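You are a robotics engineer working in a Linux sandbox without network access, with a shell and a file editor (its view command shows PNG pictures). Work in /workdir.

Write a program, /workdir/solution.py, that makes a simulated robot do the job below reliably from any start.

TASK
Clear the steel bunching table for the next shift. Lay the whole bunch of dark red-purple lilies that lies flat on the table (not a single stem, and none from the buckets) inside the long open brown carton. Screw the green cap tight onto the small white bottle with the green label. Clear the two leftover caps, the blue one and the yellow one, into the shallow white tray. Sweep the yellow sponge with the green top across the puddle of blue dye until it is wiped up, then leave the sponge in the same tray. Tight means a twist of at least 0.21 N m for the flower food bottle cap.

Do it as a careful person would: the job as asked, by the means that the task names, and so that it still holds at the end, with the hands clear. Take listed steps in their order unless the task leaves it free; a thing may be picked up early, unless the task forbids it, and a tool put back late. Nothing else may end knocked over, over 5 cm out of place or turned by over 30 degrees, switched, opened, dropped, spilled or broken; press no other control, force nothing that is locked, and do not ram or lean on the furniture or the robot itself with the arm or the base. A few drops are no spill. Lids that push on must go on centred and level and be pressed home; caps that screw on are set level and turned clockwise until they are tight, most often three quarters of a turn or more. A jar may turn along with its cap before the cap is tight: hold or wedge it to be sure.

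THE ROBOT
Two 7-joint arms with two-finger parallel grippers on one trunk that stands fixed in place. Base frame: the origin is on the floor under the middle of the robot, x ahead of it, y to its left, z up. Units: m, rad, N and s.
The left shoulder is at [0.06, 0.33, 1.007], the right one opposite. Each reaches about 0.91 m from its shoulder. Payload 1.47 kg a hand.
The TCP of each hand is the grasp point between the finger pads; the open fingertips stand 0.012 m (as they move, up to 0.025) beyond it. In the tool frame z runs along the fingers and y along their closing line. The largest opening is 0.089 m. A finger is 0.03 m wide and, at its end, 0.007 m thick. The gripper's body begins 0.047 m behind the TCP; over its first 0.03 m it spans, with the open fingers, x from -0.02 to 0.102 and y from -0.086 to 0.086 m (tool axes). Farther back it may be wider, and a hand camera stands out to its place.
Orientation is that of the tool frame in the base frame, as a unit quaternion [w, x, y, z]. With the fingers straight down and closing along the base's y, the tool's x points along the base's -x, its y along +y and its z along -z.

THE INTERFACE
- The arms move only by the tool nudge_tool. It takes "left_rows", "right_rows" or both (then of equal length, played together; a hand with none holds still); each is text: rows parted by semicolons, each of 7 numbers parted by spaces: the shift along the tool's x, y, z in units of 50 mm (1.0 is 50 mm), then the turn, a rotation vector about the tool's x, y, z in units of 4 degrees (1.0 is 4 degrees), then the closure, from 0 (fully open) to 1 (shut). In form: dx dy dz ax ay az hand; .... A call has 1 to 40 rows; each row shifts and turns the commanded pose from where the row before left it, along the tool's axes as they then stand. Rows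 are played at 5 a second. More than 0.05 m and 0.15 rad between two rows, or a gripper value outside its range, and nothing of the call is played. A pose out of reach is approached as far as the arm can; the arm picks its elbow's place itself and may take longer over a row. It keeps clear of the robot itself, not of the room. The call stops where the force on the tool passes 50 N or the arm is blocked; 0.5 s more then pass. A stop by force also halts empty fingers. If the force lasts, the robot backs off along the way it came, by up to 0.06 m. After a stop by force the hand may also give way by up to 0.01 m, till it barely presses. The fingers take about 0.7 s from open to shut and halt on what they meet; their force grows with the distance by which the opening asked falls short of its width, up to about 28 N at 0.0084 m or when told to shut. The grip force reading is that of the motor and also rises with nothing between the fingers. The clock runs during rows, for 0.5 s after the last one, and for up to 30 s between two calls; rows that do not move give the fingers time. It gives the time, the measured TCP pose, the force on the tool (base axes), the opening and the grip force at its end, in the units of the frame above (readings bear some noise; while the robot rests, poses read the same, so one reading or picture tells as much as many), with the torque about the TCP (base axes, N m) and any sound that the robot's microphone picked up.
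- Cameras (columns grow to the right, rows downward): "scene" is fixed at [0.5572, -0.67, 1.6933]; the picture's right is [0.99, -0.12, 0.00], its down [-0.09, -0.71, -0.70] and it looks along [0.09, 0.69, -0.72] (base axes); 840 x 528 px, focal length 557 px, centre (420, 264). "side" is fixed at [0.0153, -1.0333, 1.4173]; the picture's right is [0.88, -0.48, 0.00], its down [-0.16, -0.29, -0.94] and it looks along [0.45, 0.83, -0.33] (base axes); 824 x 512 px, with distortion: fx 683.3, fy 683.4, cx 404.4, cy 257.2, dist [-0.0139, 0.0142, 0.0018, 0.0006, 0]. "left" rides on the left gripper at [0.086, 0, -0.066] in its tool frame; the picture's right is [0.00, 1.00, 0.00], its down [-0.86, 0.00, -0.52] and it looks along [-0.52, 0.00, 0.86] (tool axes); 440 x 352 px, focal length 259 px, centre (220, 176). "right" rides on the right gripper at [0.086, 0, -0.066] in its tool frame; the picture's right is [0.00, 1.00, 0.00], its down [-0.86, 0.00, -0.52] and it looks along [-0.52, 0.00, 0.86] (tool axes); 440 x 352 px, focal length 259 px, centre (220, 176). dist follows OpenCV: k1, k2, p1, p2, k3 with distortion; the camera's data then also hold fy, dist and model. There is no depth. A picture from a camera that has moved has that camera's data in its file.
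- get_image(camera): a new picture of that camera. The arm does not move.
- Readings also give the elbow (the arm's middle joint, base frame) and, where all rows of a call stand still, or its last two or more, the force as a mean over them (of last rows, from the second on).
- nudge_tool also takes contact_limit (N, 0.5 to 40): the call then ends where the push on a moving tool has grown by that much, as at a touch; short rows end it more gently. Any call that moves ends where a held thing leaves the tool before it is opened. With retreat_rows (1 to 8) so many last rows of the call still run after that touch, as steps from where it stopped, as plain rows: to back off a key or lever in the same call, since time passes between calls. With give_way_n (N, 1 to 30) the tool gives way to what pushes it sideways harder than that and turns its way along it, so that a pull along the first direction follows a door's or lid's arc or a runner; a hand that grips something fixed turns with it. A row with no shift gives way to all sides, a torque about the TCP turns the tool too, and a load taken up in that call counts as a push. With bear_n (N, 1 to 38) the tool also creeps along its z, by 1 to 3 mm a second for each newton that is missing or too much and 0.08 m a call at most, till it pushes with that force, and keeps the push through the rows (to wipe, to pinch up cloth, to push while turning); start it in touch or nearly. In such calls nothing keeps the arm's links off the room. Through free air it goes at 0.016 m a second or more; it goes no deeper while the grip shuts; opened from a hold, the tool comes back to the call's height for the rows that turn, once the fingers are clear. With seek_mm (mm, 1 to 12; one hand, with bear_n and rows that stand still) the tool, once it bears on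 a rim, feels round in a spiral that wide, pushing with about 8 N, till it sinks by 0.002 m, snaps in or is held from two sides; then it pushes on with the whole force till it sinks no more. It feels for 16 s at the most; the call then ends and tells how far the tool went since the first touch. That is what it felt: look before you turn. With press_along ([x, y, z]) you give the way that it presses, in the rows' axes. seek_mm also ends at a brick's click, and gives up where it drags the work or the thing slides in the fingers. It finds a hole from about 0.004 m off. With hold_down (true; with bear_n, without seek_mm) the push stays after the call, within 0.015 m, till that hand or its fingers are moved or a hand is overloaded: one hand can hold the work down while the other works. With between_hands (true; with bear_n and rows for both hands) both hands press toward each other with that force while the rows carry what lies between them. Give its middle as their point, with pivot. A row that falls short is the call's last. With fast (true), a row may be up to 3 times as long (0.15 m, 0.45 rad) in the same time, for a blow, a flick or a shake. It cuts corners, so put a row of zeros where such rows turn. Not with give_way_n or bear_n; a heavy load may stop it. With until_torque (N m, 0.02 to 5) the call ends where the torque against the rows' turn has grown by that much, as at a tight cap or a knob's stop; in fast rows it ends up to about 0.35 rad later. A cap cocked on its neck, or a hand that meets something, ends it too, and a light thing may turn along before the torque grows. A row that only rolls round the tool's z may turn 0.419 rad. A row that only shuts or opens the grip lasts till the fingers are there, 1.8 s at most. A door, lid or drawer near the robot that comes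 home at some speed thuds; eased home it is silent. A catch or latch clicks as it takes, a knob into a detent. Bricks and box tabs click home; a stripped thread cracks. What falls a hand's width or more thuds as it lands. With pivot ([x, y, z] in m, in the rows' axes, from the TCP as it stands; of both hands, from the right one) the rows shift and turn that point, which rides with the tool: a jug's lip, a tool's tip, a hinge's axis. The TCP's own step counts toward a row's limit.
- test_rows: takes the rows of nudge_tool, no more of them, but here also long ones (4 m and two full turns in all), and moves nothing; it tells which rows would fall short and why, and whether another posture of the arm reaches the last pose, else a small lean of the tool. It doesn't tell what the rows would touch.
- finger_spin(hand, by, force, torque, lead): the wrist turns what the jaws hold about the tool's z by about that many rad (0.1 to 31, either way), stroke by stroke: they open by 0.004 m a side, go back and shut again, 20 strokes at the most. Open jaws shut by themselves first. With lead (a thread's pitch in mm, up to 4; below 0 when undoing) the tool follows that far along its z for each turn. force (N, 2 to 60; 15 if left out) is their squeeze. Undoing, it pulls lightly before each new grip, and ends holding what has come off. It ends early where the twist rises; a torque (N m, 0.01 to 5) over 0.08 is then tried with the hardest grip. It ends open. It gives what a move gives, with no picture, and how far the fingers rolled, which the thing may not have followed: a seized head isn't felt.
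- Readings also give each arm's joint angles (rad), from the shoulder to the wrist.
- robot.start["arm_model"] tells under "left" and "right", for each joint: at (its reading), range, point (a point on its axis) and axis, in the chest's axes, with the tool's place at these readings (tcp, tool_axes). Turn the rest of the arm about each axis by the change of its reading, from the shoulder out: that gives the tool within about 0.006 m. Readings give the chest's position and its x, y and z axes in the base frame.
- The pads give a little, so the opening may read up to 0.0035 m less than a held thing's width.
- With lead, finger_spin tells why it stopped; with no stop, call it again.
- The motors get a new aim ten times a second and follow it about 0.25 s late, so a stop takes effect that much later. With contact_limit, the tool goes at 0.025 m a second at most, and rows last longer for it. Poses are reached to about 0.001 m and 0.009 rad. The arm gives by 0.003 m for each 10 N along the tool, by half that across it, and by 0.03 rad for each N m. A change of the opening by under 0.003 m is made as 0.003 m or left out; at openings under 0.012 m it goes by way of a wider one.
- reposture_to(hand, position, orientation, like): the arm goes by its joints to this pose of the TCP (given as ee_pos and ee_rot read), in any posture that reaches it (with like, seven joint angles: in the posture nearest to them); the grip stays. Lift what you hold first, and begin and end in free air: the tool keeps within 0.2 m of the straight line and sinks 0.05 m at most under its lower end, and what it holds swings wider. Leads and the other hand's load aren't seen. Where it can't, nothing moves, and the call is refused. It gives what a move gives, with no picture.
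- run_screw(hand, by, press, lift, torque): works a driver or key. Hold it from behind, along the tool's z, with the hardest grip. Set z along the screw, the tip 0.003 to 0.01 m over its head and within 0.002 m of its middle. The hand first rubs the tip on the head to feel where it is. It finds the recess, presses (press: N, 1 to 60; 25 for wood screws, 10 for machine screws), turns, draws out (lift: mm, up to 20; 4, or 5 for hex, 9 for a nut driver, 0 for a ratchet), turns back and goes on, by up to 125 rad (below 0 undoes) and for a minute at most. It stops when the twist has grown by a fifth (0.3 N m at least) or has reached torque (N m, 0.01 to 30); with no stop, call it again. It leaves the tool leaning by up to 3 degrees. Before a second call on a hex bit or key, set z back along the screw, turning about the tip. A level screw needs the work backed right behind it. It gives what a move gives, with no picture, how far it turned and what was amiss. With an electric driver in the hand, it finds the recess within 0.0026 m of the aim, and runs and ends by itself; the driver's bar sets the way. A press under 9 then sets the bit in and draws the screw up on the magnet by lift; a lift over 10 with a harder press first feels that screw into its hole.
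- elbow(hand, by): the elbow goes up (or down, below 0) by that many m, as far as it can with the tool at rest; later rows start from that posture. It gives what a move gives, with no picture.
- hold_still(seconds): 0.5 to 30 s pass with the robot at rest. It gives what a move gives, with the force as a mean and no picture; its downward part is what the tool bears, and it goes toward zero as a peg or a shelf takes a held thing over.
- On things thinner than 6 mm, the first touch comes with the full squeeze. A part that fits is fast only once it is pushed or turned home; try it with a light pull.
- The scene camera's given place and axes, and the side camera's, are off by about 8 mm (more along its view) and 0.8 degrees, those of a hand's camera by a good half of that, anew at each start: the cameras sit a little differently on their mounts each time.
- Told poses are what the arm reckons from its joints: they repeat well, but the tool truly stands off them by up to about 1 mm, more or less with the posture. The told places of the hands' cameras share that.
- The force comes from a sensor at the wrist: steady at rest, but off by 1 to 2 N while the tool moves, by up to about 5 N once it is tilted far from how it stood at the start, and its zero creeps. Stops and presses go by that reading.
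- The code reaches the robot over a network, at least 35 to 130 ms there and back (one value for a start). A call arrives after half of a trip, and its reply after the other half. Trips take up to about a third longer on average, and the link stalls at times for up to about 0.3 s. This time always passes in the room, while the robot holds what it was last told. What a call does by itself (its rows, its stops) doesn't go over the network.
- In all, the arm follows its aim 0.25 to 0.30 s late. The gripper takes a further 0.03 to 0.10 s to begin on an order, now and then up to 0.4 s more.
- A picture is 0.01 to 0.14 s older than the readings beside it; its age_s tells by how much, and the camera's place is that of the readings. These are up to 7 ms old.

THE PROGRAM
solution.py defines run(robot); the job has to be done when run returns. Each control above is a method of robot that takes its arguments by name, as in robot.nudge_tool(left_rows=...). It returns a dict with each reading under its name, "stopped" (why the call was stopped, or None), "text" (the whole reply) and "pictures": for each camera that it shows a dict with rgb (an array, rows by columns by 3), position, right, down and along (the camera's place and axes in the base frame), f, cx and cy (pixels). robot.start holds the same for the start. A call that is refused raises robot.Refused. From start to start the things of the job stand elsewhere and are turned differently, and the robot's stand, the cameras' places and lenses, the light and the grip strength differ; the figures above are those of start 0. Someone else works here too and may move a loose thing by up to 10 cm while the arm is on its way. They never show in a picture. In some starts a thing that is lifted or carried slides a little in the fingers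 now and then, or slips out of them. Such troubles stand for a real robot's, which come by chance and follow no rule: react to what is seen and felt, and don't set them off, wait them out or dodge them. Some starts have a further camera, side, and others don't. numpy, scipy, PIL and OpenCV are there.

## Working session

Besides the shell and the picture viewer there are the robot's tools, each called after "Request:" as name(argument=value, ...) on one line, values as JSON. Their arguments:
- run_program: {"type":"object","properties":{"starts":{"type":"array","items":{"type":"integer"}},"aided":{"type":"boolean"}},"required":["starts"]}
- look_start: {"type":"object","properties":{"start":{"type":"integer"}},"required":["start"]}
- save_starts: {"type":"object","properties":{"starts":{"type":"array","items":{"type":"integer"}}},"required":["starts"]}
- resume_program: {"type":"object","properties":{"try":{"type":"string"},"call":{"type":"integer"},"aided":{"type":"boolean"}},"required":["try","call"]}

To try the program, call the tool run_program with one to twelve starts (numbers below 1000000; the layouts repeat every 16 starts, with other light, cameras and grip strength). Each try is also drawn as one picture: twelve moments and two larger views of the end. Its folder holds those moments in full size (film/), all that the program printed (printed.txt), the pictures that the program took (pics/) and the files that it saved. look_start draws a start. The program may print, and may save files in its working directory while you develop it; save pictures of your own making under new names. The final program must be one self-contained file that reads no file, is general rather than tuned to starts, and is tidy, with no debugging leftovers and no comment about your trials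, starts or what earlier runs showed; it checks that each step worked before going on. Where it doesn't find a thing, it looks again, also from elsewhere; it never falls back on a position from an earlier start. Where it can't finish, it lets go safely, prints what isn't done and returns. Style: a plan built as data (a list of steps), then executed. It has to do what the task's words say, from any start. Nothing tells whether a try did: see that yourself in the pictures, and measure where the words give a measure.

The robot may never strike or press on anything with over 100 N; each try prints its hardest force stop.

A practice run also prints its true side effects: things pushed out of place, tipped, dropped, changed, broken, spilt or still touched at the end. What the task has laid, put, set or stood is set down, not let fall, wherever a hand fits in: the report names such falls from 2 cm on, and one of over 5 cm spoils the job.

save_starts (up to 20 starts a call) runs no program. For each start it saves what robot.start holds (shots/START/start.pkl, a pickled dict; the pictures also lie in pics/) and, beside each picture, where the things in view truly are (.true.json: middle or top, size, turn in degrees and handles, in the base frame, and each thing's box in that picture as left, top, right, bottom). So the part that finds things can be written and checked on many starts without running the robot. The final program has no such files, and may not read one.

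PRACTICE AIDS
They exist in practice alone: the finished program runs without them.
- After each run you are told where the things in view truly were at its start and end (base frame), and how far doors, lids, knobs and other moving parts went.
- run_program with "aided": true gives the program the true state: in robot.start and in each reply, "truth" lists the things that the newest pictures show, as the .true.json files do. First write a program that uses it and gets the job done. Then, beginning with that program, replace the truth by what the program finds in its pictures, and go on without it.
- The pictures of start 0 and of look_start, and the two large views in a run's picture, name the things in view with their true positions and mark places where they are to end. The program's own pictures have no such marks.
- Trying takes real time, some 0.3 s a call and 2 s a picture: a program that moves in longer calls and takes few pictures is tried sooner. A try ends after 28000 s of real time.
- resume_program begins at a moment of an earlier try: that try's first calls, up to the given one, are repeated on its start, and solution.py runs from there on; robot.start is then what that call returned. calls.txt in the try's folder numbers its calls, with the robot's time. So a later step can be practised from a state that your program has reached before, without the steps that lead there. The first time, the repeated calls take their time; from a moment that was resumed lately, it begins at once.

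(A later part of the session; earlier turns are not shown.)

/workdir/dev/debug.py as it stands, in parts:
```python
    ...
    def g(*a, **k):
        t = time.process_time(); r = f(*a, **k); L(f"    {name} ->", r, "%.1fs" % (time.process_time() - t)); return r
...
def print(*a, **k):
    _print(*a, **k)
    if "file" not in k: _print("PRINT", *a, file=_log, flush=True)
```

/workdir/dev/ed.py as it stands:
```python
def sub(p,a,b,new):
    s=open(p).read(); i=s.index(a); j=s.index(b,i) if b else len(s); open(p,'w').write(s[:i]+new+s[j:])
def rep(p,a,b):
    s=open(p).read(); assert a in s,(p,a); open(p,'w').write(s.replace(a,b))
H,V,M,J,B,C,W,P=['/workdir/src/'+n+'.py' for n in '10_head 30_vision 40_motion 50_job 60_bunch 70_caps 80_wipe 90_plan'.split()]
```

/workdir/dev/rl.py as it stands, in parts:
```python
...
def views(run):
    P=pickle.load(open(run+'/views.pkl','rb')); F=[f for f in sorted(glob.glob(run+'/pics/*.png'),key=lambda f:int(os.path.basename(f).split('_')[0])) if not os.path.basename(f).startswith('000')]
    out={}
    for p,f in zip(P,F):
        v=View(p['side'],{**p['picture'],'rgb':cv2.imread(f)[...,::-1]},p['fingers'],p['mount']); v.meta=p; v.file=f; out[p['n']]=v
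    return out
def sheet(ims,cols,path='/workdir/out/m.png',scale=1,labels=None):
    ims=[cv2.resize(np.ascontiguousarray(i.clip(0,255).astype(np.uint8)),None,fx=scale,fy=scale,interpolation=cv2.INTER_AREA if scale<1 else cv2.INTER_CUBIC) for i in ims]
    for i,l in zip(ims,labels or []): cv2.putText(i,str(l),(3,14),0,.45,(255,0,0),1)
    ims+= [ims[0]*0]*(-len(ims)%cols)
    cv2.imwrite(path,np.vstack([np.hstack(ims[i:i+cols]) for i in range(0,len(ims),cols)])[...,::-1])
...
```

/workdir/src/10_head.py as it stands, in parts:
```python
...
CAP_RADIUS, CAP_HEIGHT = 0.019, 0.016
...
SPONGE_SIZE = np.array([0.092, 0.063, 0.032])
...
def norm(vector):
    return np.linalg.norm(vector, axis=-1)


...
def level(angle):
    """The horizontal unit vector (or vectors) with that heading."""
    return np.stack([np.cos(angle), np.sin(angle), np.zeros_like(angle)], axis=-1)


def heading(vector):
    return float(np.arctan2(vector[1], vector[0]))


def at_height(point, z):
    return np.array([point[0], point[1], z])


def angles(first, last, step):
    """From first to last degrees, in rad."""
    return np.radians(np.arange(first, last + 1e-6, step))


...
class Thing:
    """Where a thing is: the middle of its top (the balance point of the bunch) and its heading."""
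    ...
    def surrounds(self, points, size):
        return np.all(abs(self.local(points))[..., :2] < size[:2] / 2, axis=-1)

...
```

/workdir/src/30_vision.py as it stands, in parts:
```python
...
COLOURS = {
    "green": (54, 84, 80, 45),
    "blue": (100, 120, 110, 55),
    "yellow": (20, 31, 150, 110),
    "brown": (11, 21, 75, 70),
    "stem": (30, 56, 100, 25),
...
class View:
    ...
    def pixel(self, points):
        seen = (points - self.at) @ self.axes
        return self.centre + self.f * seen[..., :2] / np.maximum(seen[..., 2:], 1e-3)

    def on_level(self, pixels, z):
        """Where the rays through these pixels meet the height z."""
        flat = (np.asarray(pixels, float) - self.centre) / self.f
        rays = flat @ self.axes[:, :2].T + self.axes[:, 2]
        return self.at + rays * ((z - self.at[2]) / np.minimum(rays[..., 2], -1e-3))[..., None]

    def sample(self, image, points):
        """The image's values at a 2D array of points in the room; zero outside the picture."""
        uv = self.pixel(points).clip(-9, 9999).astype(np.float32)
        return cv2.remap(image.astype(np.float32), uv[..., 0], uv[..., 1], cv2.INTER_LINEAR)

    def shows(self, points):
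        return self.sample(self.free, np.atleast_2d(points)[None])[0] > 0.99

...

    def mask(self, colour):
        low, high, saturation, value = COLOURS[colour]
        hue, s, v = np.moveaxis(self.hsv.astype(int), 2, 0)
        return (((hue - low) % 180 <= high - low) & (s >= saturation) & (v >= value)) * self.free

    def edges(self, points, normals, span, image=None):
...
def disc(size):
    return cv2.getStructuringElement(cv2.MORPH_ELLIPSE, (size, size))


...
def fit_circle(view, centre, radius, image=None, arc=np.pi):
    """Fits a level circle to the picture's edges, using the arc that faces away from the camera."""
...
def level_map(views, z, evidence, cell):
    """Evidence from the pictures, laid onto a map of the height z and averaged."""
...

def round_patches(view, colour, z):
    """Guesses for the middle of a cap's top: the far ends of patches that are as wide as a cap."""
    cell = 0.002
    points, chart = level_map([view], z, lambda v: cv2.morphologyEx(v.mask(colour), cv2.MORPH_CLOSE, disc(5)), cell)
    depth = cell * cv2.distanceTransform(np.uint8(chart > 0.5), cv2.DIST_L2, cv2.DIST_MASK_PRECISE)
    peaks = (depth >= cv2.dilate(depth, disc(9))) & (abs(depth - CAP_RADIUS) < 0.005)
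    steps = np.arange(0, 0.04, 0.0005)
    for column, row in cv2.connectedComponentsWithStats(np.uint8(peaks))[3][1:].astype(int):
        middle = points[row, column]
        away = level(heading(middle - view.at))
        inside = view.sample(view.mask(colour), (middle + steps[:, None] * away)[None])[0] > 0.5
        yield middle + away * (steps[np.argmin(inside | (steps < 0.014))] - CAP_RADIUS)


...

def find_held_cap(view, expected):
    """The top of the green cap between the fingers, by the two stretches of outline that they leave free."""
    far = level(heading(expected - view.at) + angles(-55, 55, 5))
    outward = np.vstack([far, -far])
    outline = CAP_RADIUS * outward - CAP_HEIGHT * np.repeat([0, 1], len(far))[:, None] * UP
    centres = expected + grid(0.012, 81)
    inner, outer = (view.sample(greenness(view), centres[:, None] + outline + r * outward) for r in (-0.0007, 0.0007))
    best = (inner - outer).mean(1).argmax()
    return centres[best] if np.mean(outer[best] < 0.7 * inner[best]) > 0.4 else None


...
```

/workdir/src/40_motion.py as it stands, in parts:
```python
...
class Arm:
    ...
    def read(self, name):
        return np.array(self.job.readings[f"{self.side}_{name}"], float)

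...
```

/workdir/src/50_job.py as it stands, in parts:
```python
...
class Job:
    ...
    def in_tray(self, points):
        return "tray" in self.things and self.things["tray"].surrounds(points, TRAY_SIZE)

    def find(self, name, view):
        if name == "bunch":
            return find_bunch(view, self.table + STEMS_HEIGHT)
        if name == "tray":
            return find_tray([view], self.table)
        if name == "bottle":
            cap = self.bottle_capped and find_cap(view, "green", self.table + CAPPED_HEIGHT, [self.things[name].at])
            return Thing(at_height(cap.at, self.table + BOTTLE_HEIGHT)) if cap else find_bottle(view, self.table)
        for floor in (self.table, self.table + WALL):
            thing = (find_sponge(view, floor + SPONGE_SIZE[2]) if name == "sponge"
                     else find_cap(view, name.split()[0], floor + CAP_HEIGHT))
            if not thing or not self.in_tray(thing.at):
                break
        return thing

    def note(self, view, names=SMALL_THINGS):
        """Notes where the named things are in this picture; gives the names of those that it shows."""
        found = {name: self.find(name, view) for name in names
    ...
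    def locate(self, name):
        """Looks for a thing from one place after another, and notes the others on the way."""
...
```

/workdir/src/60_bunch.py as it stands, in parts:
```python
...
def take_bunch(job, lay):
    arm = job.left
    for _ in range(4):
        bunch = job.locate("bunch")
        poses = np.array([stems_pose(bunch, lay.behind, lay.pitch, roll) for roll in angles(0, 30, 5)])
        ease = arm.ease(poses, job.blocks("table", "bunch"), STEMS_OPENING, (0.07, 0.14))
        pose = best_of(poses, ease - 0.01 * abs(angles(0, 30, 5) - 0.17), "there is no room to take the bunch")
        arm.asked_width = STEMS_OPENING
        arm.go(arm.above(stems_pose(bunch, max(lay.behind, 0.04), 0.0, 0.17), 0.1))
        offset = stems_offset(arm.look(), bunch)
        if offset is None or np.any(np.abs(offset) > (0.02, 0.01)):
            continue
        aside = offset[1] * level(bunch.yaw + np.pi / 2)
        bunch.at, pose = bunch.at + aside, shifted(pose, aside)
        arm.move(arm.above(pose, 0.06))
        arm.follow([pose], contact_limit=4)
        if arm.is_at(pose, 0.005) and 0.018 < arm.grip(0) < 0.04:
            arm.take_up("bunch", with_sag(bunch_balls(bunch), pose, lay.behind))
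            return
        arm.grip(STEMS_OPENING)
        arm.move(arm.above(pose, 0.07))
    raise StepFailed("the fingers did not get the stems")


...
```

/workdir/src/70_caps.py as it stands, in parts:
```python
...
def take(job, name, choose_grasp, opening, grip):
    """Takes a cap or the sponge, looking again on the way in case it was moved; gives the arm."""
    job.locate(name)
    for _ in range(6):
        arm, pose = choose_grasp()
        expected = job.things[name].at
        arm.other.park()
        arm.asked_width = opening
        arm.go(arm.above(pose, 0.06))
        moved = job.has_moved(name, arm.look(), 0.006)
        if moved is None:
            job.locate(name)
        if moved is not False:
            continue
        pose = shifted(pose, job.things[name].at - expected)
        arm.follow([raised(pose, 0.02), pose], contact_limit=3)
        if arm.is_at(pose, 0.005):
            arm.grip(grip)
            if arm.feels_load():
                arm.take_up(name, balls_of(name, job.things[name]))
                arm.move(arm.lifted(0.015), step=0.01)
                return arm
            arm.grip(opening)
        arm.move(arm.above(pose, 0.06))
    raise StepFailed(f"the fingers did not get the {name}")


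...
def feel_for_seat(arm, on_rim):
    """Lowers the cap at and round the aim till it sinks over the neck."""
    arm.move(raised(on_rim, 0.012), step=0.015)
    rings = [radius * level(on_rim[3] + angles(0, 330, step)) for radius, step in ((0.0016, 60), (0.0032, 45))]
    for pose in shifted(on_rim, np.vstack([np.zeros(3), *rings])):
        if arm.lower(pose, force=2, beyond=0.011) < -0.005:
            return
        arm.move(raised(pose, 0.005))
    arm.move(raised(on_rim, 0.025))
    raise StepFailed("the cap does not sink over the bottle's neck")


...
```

```bash
cd /workdir; cat > /tmp/e.py <<'E'
exec(open('/workdir/dev/ed.py').read())
rep(V,'''    def mask(self, colour):
        low, high, saturation, value = COLOURS[colour]
        hue, s, v = np.moveaxis(self.hsv.astype(int), 2, 0)
        return (((hue - low) % 180 <= high - low) & (s >= saturation) & (v >= value)) * self.free
''','''    def mask(self, colour, purer=0):
        low, high, saturation, value = COLOURS[colour]
        hue, s, v = np.moveaxis(self.hsv.astype(int), 2, 0)
        return (((hue - low) % 180 <= high - low) & (s >= saturation + purer) & (v >= value)) * self.free
''')
sub(V,'def round_patches','def find_held_cap','''def round_patches(view, mask, z):
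    """Guesses for the middle of a cap's top: the far ends of patches that are as wide as a cap."""
    cell = 0.002
    points, chart = level_map([view], z, lambda _: cv2.morphologyEx(mask, cv2.MORPH_CLOSE, disc(5)), cell)
    depth = cell * cv2.distanceTransform(np.uint8(chart > 0.5), cv2.DIST_L2, cv2.DIST_MASK_PRECISE)
    peaks = (depth >= cv2.dilate(depth, disc(9))) & (abs(depth - CAP_RADIUS) < 0.005)
    steps = np.arange(0, 0.04, 0.0005)
    for column, row in cv2.connectedComponentsWithStats(np.uint8(peaks))[3][1:].astype(int):
        middle = points[row, column]
        away = level(heading(middle - view.at))
        inside = view.sample(mask, (middle + steps[:, None] * away)[None])[0] > 0.5
        yield middle + away * (steps[np.argmin(inside | (steps < 0.014))] - CAP_RADIUS)


def find_cap(view, colour, z, expected=()):
    """A cap that lies flat with its top at about the height z; its purer colour tells it from the dye."""
    best, mask, ring = (0.6, None), view.mask(colour), CAP_RADIUS * level(angles(0, 345, 15))[None]
    guesses = [*(at_height(point, z) for point in expected), *round_patches(view, mask, z),
               *round_patches(view, view.mask(colour, purer=60), z)]
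    for guess, image in product(guesses, (None, 255 - view.hsv[..., 1])):
        centre, radius, share = fit_circle(view, guess, CAP_RADIUS, image, arc=1.75)
        share *= 1 if image is None else 0.8
        if abs(radius - CAP_RADIUS) < 0.003 and view.sample(mask, centre + 0.8 * ring).mean() > 0.7 and share > best[0]:
            best = (share, Thing(centre))
    return best[1]


''')
E
python3 /tmp/e.py
cat > dev/t14.py <<'E'
exec(open('/workdir/dev/rl.py').read().split("if __name__")[0])
V=views('/workdir/runs/016_start400006')
P=np.array([.575,.069,.876]); miss=[];ok=0;false=[]
for n,v in V.items():
    if n<320: continue
    c=find_cap(v,'blue',.876); g=find_cap(v,'green',.876)
    if g: false.append((n,g.at))
    if c and norm(c.at-P)<.004: ok+=1
    elif c or v.shows(P+.025*level(angles(0,330,30))).all(): miss.append((n,c))
print(ok,miss,false)
ims=[]
for n,at in false[:2]:
    im=V[n].rgb.copy(); cv2.polylines(im,[V[n].pixel(at+.019*level(angles(0,350,10))).astype(np.int32)],True,(255,0,0)); ims.append(im)
ims+=[V[n].rgb for n,_ in miss[:4]]
sheet(ims,3)
E
python3 dev/t14.py
```

```text
226 [(2589, None)] [(362, array([ 0.5314, -0.1475,  0.876 ]))]
```

View /workdir/out/m.png

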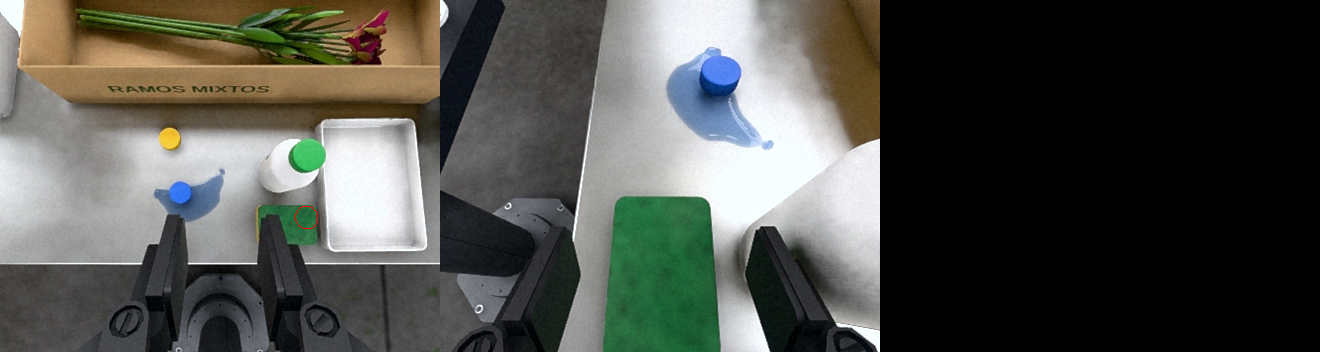

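```bash
cd /workdir; for r in runs/015* runs/016*; do echo "$r $(grep -c 'feel_for_seat>move' $r/log.txt) $(grep 'feel_for_seat>lower' $r/log.txt | tail -1 | cut -c1-250 | sed 's/.*lower//; s/{.*}//')"; done; grep -n 'feel_for_seat\|cap_in_hand' runs/016_start400006/log.txt | grep -v move | grep -v 'limit.: 3.5' | sed 's/seat_cap>feel_for_seat>//; s/ q \[.*STOP/ STOP/' | cut -c1-230
```

```text
runs/015_start1008 1  left n13  p [ 0.63  -0.087  1.047 -0.628  0.288 -0.208] sl0.047 F [0.0, -0.6, 0.1] M [0.06, -0.01, 0.02] w 0.0377 17.3 q [0.8, 0.6, -0.2, 1.2, 0.2, 1.1, -0.1] el [0.21, 0.2, 1.23] STOP touc
runs/015_start1012 1  left n14  p [ 0.671 -0.03   1.048 -0.538  0.595 -0.352] sl0.123 F [-1.2, 1.2, 1.2] M [-0.12, -0.08, -0.05] w 0.0372 16.5 q [0.6, 0.4, -0.1, 1.7, 0.1, 0.4, -0.1] el [0.19, 0.25, 1.26]  
runs/015_start1019 5  right n14  p [ 0.724 -0.19   1.049  0.206  0.347  0.084] sl0.072 F [-0.3, -0.8, -0.1] M [0.14, 0.03, 0.04] w 0.0376 17.0 q [-0.1, 0.5, 0.4, 1.3, -0.2, 1.0, 0.1] el [0.23, -0.33, 1.25] STOP 
runs/015_start52341 1  left n13  p [ 0.634 -0.092  1.047 -0.632  0.285 -0.203] sl0.040 F [0.5, 0.0, 1.3] M [0.07, 0.19, -0.01] w 0.0372 17.8 q [0.9, 0.6, -0.5, 1.1, 0.4, 1.1, -0.2] el [0.2, 0.17, 1.21] STOP touch
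runs/016_start1010 1  right n14  p [ 0.666 -0.125  1.048  0.327  0.414  0.132] sl0.128 F [-0.4, -0.3, 0.5] M [-0.04, 0.01, -0.02] w 0.0372 16.4 q [-0.7, 0.6, 1.3, 1.6, -0.7, 1.0, 0.4] el [0.22, -0.4, 1.25] STOP 
runs/016_start1015 1  left n14  p [ 0.625 -0.056  1.046 -0.605  0.218 -0.15 ] sl0.045 F [-0.7, -0.1, 0.8] M [0.07, -0.02, 0.02] w 0.0376 16.3 q [0.7, 0.6, -0.2, 1.1, 0.1, 1.2, -0.1] el [0.21, 0.21, 1.23] STOP to
runs/016_start1023 1  right n14  p [ 0.685 -0.168  1.048  0.25   0.341  0.092] sl0.101 F [0.0, 0.9, 0.2] M [-0.08, 0.01, -0.03] w 0.0372 16.0 q [-0.1, 0.3, 0.4, 1.5, -0.2, 1.0, 0.1] el [0.2, -0.32, 1.27] STOP to
runs/016_start123459 1  right n14  p [ 0.676 -0.157  1.049  0.275  0.334  0.093] sl0.104 F [-0.6, 0.6, 0.2] M [0.02, -0.01, -0.02] w 0.0373 17.8 q [-0.1, 0.3, 0.4, 1.6, -0.2, 1.0, 0.1] el [0.2, -0.32, 1.27] STOP t
runs/016_start2000 2  left n13  p [ 0.63  -0.086  1.049 -0.638  0.28  -0.209] sl0.045 F [-0.4, -0.1, -0.1] M [0.03, 0.02, 0.0] w 0.0377 17.1 q [0.9, 0.6, -0.4, 1.2, 0.3, 1.1, -0.1] el [0.21, 0.19, 1.22] STOP tou
runs/016_start250014 5  left n15  p [ 0.614 -0.086  1.05  -0.651  0.28  -0.209] sl0.057 F [-0.2, 2.5, -0.4] M [-0.26, 0.02, -0.07] w 0.0371 16.6 q [0.7, 0.5, -0.2, 1.2, 0.1, 1.0, -0.1] el [0.2, 0.21, 1.24] STOP to
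runs/016_start3004 5  left n14  p [ 0.602 -0.094  1.048 -0.669  0.273 -0.218] sl0.062 F [0.4, 1.0, 0.0] M [-0.08, 0.06, -0.02] w 0.0372 15.9 q [1.0, 0.5, -0.5, 1.3, 0.3, 1.1, -0.1] el [0.18, 0.19, 1.24] STOP tou
runs/016_start400006 22  left n13  p [ 0.606 -0.095  1.048 -0.66   0.277 -0.222] sl0.060 F [0.4, -0.1, -0.1] M [-0.04, 0.08, -0.02] w 0.0368 16.7 q [0.5, 0.5, 0.2, 1.3, -0.1, 1.0, 0.1] el [0.22, 0.23, 1.24] STOP to
runs/016_start654328 1  right n15  p [ 0.677 -0.133  1.047  0.308  0.247  0.085] sl0.076 F [-0.9, -0.5, -0.3] M [0.06, -0.05, 0.02] w 0.0373 18.1 q [0.0, 0.4, 0.4, 1.4, -0.2, 1.1, 0.1] el [0.22, -0.31, 1.26] STOP 
runs/016_start77777 1  right n13  p [ 0.669 -0.165  1.048  0.265  0.333  0.085] sl0.112 F [-0.5, -0.4, 0.6] M [0.01, 0.02, 0.0] w 0.0371 16.6 q [0.1, 0.3, 0.2, 1.6, -0.1, 0.9, 0.0] el [0.18, -0.31, 1.28] STOP tou
runs/016_start88893 1  left n14  p [ 0.632 -0.064  1.047 -0.602  0.29  -0.199] sl0.058 F [-0.3, -0.4, 0.3] M [-0.01, 0.01, 0.0] w 0.0376 16.8 q [1.0, 0.6, -0.5, 1.2, 0.3, 1.1, -0.2] el [0.19, 0.19, 1.23] STOP tou
runs/016_start999993 1  left n14  p [ 0.637 -0.09   1.051 -0.627  0.281 -0.209] sl0.038 F [-0.2, -0.3, 0.4] M [0.0, 0.06, 0.0] w 0.0372 17.1 q [0.8, 0.6, -0.3, 1.1, 0.2, 1.1, -0.1] el [0.22, 0.19, 1.22] STOP touch
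106:    cap_in_hand -> [ 0.5742 -0.0724  1.0645] 0.0s
109:#129 t180.1 lower left n14 {'contact_limit': 2} p [ 0.607 -0.096  1.056 -0.664  0.273 -0.213] sl0.054 F [0.5, 0.4, -0.1] M [-0.06, 0.07, -0.02] w 0.0372 16.3 STOP touch {'stopped in row 8 (left hand)': "the force on the tool c
112:#132 t183.7 lower left n13 {'contact_limit': 2} p [ 0.607 -0.097  1.057 -0.664  0.272 -0.215] sl0.053 F [0.4, 0.5, 0.6] M [-0.07, 0.1, -0.03] w 0.0372 16.8 STOP touch {'stopped in row 7 (left hand)': "the force on the tool cha
115:#135 t187.4 lower left n14 {'contact_limit': 2} p [ 0.608 -0.096  1.057 -0.664  0.272 -0.215] sl0.052 F [0.3, 0.4, 0.7] M [-0.06, 0.08, -0.03] w 0.0372 17.1 STOP touch {'stopped in row 8 (left hand)': "the force on the tool ch
118:#138 t190.9 lower left n14 {'contact_limit': 2} p [ 0.607 -0.094  1.057 -0.655  0.274 -0.212] sl0.054 F [0.3, 0.5, 0.7] M [-0.07, 0.08, -0.02] w 0.0372 16.7 STOP touch {'stopped in row 7 (left hand)': "the force on the tool ch
121:#141 t194.5 lower left n14 {'contact_limit': 2} p [ 0.604 -0.095  1.056 -0.662  0.275 -0.216] sl0.056 F [0.2, 0.5, 0.6] M [-0.06, 0.06, -0.02] w 0.0372 16.5 STOP touch {'stopped in row 7 (left hand)': "the force on the tool ch
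124:#144 t198.0 lower left n13 {'contact_limit': 2} p [ 0.605 -0.097  1.057 -0.66   0.272 -0.212] sl0.054 F [0.0, 0.6, 0.6] M [-0.07, 0.02, -0.01] w 0.0372 16.5 STOP touch {'stopped in row 7 (left hand)': "the force on the tool ch
127:#147 t201.5 lower left n14 {'contact_limit': 2} p [ 0.606 -0.098  1.056 -0.658  0.278 -0.214] sl0.054 F [0.2, 0.6, 0.7] M [-0.06, 0.05, -0.01] w 0.0372 17.2 STOP touch {'stopped in row 7 (left hand)': "the force on the tool ch
130:#150 t205.2 lower left n15 {'contact_limit': 2} p [ 0.609 -0.098  1.057 -0.66   0.273 -0.208] sl0.050 F [0.3, 0.4, 0.7] M [-0.03, 0.08, -0.01] w 0.0372 16.1 STOP touch {'stopped in row 8 (left hand)': "the force on the tool ch
133:#153 t208.6 lower left n14 {'contact_limit': 2} p [ 0.609 -0.095  1.057 -0.658  0.273 -0.214] sl0.052 F [0.7, 0.2, 0.4] M [-0.05, 0.07, -0.02] w 0.0372 16.8 STOP touch {'stopped in row 7 (left hand)': "the force on the tool ch
136:#156 t212.2 lower left n14 {'contact_limit': 2} p [ 0.609 -0.093  1.057 -0.666  0.272 -0.215] sl0.054 F [0.1, 0.5, 0.8] M [-0.06, 0.05, -0.02] w 0.0372 16.8 STOP touch {'stopped in row 7 (left hand)': "the force on the tool ch
139:#159 t215.8 lower left n14 {'contact_limit': 2} p [ 0.606 -0.093  1.057 -0.668  0.269 -0.217] sl0.055 F [0.1, 0.5, 0.6] M [-0.07, 0.05, -0.02] w 0.0372 16.7 STOP touch {'stopped in row 8 (left hand)': "the force on the tool ch
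142:#162 t219.2 lower left n14 {'contact_limit': 2} p [ 0.604 -0.094  1.057 -0.664  0.274 -0.216] sl0.057 F [0.2, 0.3, 0.5] M [-0.04, 0.07, -0.02] w 0.0372 16.8 STOP touch {'stopped in row 7 (left hand)': "the force on the tool ch
145:#165 t222.9 lower left n14 {'contact_limit': 2} p [ 0.603 -0.096  1.057 -0.655  0.27  -0.211] sl0.055 F [0.2, 0.3, 0.6] M [-0.06, 0.04, -0.01] w 0.0372 16.3 STOP touch {'stopped in row 7 (left hand)': "the force on the tool ch
148:#168 t226.8 lower left n14 {'contact_limit': 2} p [ 0.605 -0.098  1.057 -0.663  0.269 -0.212] sl0.052 F [0.6, 0.1, 0.7] M [-0.03, 0.05, -0.01] w 0.0372 16.7 STOP touch {'stopped in row 8 (left hand)': "the force on the tool ch
151:#171 t230.4 lower left n14 {'contact_limit': 2} p [ 0.607 -0.1    1.056 -0.66   0.274 -0.213] sl0.052 F [0.3, 0.3, 0.5] M [-0.05, 0.08, -0.02] w 0.0372 16.4 STOP touch {'stopped in row 8 (left hand)': "the force on the tool ch
193:    cap_in_hand -> [ 0.5744 -0.0723  1.065 ] 0.0s
196:#224 t291.3 lower left n15 {'contact_limit': 2} p [ 0.607 -0.096  1.057 -0.66   0.274 -0.217] sl0.054 F [0.3, 0.2, -0.1] M [-0.03, 0.06, -0.01] w 0.0368 16.4 STOP touch {'stopped in row 8 (left hand)': "the force on the tool c
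199:#227 t295.0 lower left n14 {'contact_limit': 2} p [ 0.608 -0.097  1.058 -0.661  0.276 -0.21 ] sl0.051 F [0.3, 0.4, 0.4] M [-0.04, 0.07, -0.01] w 0.0368 17.1 STOP touch {'stopped in row 8 (left hand)': "the force on the tool ch
202:#230 t298.5 lower left n14 {'contact_limit': 2} p [ 0.609 -0.095  1.058 -0.658  0.271 -0.22 ] sl0.052 F [0.4, 0.2, 0.1] M [-0.02, 0.06, -0.01] w 0.0368 16.9 STOP touch {'stopped in row 7 (left hand)': "the force on the tool ch
205:#233 t301.9 lower left n14 {'contact_limit': 2} p [ 0.607 -0.094  1.058 -0.66   0.277 -0.222] sl0.055 F [0.3, 0.4, 0.3] M [-0.05, 0.06, -0.01] w 0.0368 17.1 STOP touch {'stopped in row 7 (left hand)': "the force on the tool ch
208:#236 t306.8 lower left n13 {'contact_limit': 2} p [ 0.606 -0.095  1.048 -0.66   0.277 -0.222] sl0.060 F [0.4, -0.1, -0.1] M [-0.04, 0.08, -0.02] w 0.0368 16.7 STOP touch {'stopped in row 13 (left hand)': "the force on the tool
```

```bash
cd /workdir; cat dev/vb.py; python3 dev/vb.py 2>&1 | tail -40
```

```text
"""bottle + held cap finders vs truth: vb.py globs"""
import sys; A=sys.argv[1:]; sys.argv=sys.argv[:1]
exec(open('/workdir/dev/rl.py').read()); cv2.setNumThreads(1)
for r in sorted(sum([glob.glob('/workdir/runs/'+a) for a in A],[])):
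    T={}; out=[]; n=0
    for k,v in views(r).items():
        for t in v.meta['truth'] or []:
            if 'centre' in t: T[t['name']]=np.array(t['centre'])
        if 'cap_on_bottle' in v.meta['who']: break
        b=find_bottle(v,v.meta['table'])
        if b:
            e=norm((b.at-T['flower food bottle'])[:2]); n+=1
            if e>.004: out.append(f'FALSE#{k} {e:.3f}')
        if v.meta['who'][-1]=='seat_cap':
            c=T['flower food bottle cap']; f=find_held_cap(v,c+[.002,-.001,.008+v.meta['table']-.86])
            out.append(f'rel err {(1000*((b.at-f)-(T["flower food bottle"]-c)))[:2].round(1)}' if b and f is not None else f'MISS#{k} {bool(b)} {f}')
    print(r[14:],n,*out,flush=True)
```

```bash
cd /workdir; cat > /tmp/e.py <<'E'
exec(open('/workdir/dev/ed.py').read())
rep(C,'''    rings = [radius * level(on_rim[3] + angles(0, 330, step)) for radius, step in ((0.0016, 60), (0.0032, 45))]
''','''    rings = [-radius * level(on_rim[3] + angles(0, 359, step))
             for radius, step in ((0.0011, 60), (0.002, 36), (0.003, 30))]
''')
rep(C,'''    job.locate(name)
    for _ in range(6):
        arm, pose = choose_grasp()''','''    job.locate(name)
    for may_go_blind in (False, True) * 3:
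        arm, pose = choose_grasp()''')
rep(C,'''        if moved is None:
            job.locate(name)
        if moved is not False:
            continue
''','''        if moved:
            continue
        if moved is None and not may_go_blind:
            job.locate(name)
            continue
''')
rep(J,'''            if not thing or not self.in_tray(thing.at):
                break
        return thing
''','''            if not thing or not self.in_tray(thing.at):
                break
        if thing and name == "green cap" and (self.bottle_capped or self.on_sponge(view, thing.at)):
            return None
        return thing
''')
rep(J,'''    def find(self, name, view):''','''    def on_sponge(self, view, point):
        sponge = self.things.get("sponge")
        return sponge and sponge.surrounds(view.on_level(view.pixel(point), sponge.at[2]), SPONGE_SIZE)

    def find(self, name, view):''')
rep(B,'(0.02, 0.01)','(0.025, 0.01)')
E
python3 /tmp/e.py; head -5 runs/016_start2000/calls.txt | cut -c1-400; ls runs/016_start2000/film
cat > dev/t15.py <<'E'
exec(open('/workdir/dev/rl.py').read().split("if __name__")[0])
ims=[];L=[]
for r in sorted(glob.glob('runs/016*')):
    V=views(r); n=[n for n,v in V.items() if 'see_dye' in v.meta['who']]
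    ims+=[V[n[0]].rgb[60:280,60:380],V[n[-1]].rgb[60:280,60:380]]; L+=[r[14:]+' first',f'last of {len(n)}']
sheet(ims,4,labels=L)
E
python3 dev/t15.py
```

```text
1 0.1 s test_rows
2 3.2 s nudge_tool
3 3.3 s test_rows
4 6.2 s nudge_tool
5 6.3 s test_rows
00_0s.png
01_25s.png
02_47s.png
03_65s.png
04_102s.png
05_134s.png
06_168s.png
07_211s.png
08_285s.png
09_337s.png
10_419s.png
11_508s.png
```

View /workdir/out/m.png

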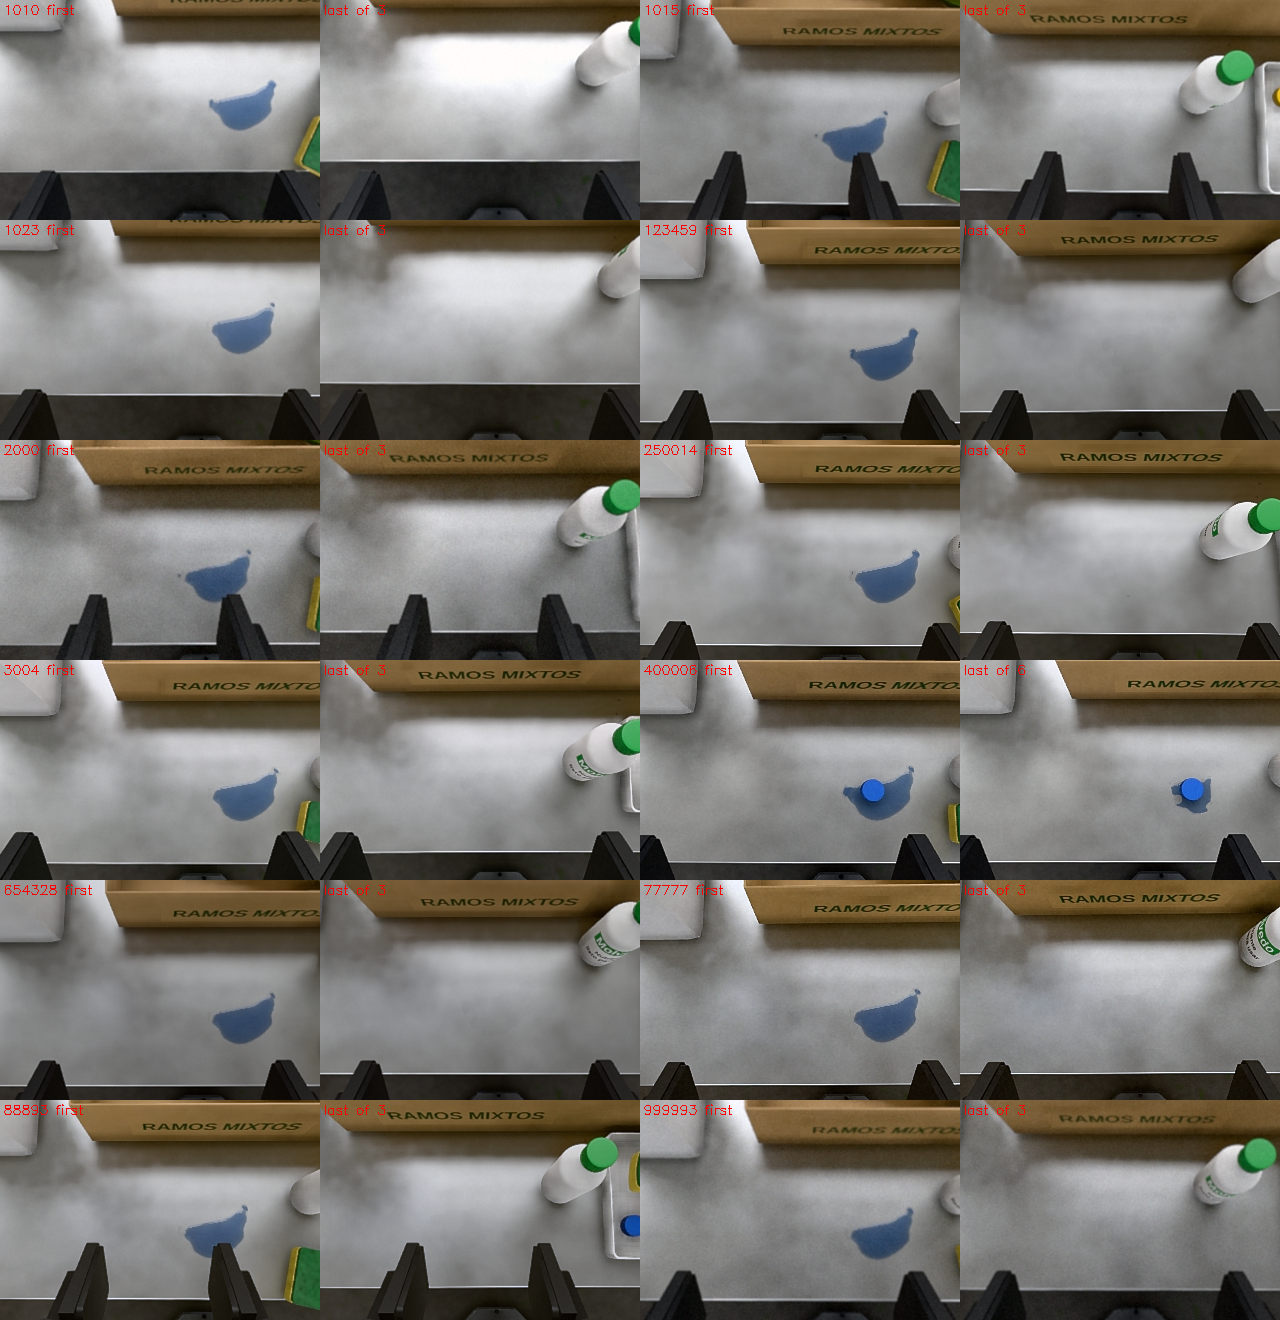

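```bash
cd /workdir; for f in $(grep -l 'slipped out\|left the tool' runs/*/log.txt); do echo "== $f"; n=$(grep -n 'slipped out\|left the tool' $f | head -1 | cut -d: -f1); sed -n "$((n-4)),$((n))p" $f | sed 's/ F \[.* w / w /; s/ q \[.*\] / /' | cut -c1-210; sed -n "$((n)),\$p" $f | grep saw | head -2 | cut -c1-260; done
```

```text
== runs/008_start0/log.txt
    saw | yellow cap [0.6691 0.14  ] 0
#153 t366.1 clear_cap>take_cap>take right n3 {'contact_limit': 3} p [0.664 0.135 0.891 0.659 0.551 0.432] sl0.104 w 0.0577 0.1  
#154 t367.3 clear_cap>take_cap>take>grip right n2  p [0.663 0.134 0.891 0.659 0.551 0.432] sl0.104 w 0.0377 18.4  
#155 t368.3 clear_cap>take_cap>take>move right n2  p [0.662 0.136 0.905 0.652 0.552 0.419] sl0.103 w 0.0377 18.6  
#156 t376.2 clear_cap>put_in_tray>go>move right n32  p [0.566 0.039 0.931 0.102 0.626 0.325] sl0.234 w 0.0329 0.0 STOP stopped in row 14 (right hand): the held thing left the tool; the commanded pose is now the
    saw | blue cap [ 0.6422 -0.2914] 0 | sponge [ 0.5164 -0.0884] 166 | bottle [ 0.635  -0.0876] 0 | tray [ 0.577 -0.258] 0
    saw | blue cap [ 0.6438 -0.2918] 0 | sponge [ 0.5165 -0.0882] 167 | bottle [ 0.6363 -0.0868] 0 | tray [ 0.577 -0.258] 0
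== runs/011_start1/log.txt
    saw | blue cap [0.6703 0.1891] 0
#135 t291.0 clear_cap>take_cap>take right n3 {'contact_limit': 3} p [0.666 0.186 0.891 0.704 0.405 0.341] sl0.041 w 0.0595 0.1  
#136 t292.2 clear_cap>take_cap>take>grip right n2  p [0.666 0.186 0.89  0.704 0.403 0.342] sl0.040 w 0.0371 18.8  
#137 t293.2 clear_cap>take_cap>take>move right n2  p [0.666 0.184 0.904 0.704 0.403 0.342] sl0.040 w 0.0371 18.8  
#138 t296.7 clear_cap>put_in_tray>go>move right n12  p [0.621 0.01  0.912 0.732 0.439 0.373] sl0.184 w 0.0323 0.0 STOP stopped in row 12 (right hand): the held thing left the tool; the commanded pose is now the
    saw | yellow cap [0.6705 0.0896] 0 | bottle [ 0.6712 -0.1632] 0 | blue cap [0.6332 0.0317] 0
    saw | blue cap [0.6333 0.0313] 0
== runs/011_start5/log.txt
    saw | yellow cap [0.6695 0.0906] 0
#164 t343.3 clear_cap>take_cap>take right n3 {'contact_limit': 3} p [0.664 0.087 0.89  0.602 0.504 0.344] sl0.117 w 0.0584 0.1  
#165 t345.1 clear_cap>take_cap>take>grip right n2  p [0.664 0.087 0.89  0.602 0.504 0.344] sl0.117 w 0.0371 16.5  
#166 t346.1 clear_cap>take_cap>take>move right n2  p [0.664 0.087 0.906 0.602 0.504 0.344] sl0.116 w 0.0371 16.6  
#167 t349.2 clear_cap>put_in_tray>go>move right n12  p [0.586 0.018 0.947 0.331 0.54  0.162] sl0.195 w 0.032 0.0 STOP stopped in row 9 (right hand): the held thing left the tool; the commanded pose is now the m
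    saw | bottle [ 0.6352 -0.0955] 0 | blue cap [ 0.6442 -0.2771] 0 | sponge [ 0.5066 -0.0694] 153 | tray [ 0.577 -0.312] 2 | yellow cap [ 0.5591 -0.0271] 0
    saw | yellow cap [ 0.5587 -0.0257] 0
== runs/015_start52341/log.txt
    saw | yellow cap [0.6704 0.0885] 0
#241 t371.2 clear_cap>take_cap>take right n3 {'contact_limit': 3} p [0.667 0.086 0.888 0.865 0.286 0.33 ] sl0.079 w 0.0583 0.1  
#242 t372.7 clear_cap>take_cap>take>grip right n2  p [0.667 0.085 0.889 0.865 0.284 0.338] sl0.079 w 0.0376 17.7  
#243 t373.9 clear_cap>take_cap>take>move right n2  p [0.667 0.086 0.903 0.865 0.284 0.338] sl0.077 w 0.0376 17.6  
#245 t377.7 put_in_tray>bring_over_tray>go>move right n11  p [0.594 0.02  0.922 0.407 0.419 0.314] sl0.190 w 0.0332 0.0 STOP stopped in row 9 (right hand): the held thing left the tool; the commanded pose is no
    saw | tray [ 0.58  -0.312] 2 | bottle [ 0.6338 -0.0955] 0 | sponge [ 0.5071 -0.0715] 153 | blue cap [ 0.6474 -0.3411] 0
    saw | bottle [ 0.6354 -0.0927] 0 | sponge [ 0.508  -0.0688] 153 | blue cap [ 0.6479 -0.3406] 0 | yellow cap [0.6298 0.0629] 0
== runs/016_start400006/log.txt
#310 t423.1 clear_cap>take_cap>take right n3 {'contact_limit': 3} p [0.665 0.186 0.889 0.711 0.394 0.347] sl0.040 w 0.0572 0.2  
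#311 t424.5 clear_cap>take_cap>take>grip right n2  p [0.665 0.186 0.89  0.711 0.394 0.347] sl0.041 w 0.0372 18.7  
#312 t426.2 clear_cap>take_cap>take>move right n2  p [0.665 0.186 0.904 0.711 0.394 0.347] sl0.039 w 0.0372 18.9  
#314 t433.6 put_in_tray>bring_over_tray>go>move right n11  p [0.545 0.04  0.94  0.553 0.311 0.332] sl0.197 w 0.0372 18.8  
#316 t434.7 put_in_tray>bring_over_tray>go>move right n11  p [ 0.517 -0.     0.949  0.516  0.283  0.335] sl0.234 w 0.0328 0.1 STOP stopped in row 3 (right hand): the held thing left the tool; the commanded pose
    saw | tray [ 0.586 -0.252] 2 | bottle [ 0.6085 -0.1023] 0 | yellow cap [0.6705 0.091 ] 0
    saw | tray [ 0.586 -0.252] 0 | bottle [ 0.6085 -0.1008] 0 | sponge [ 0.5204 -0.109 ] 90 | yellow cap [0.6703 0.0901] 0
```

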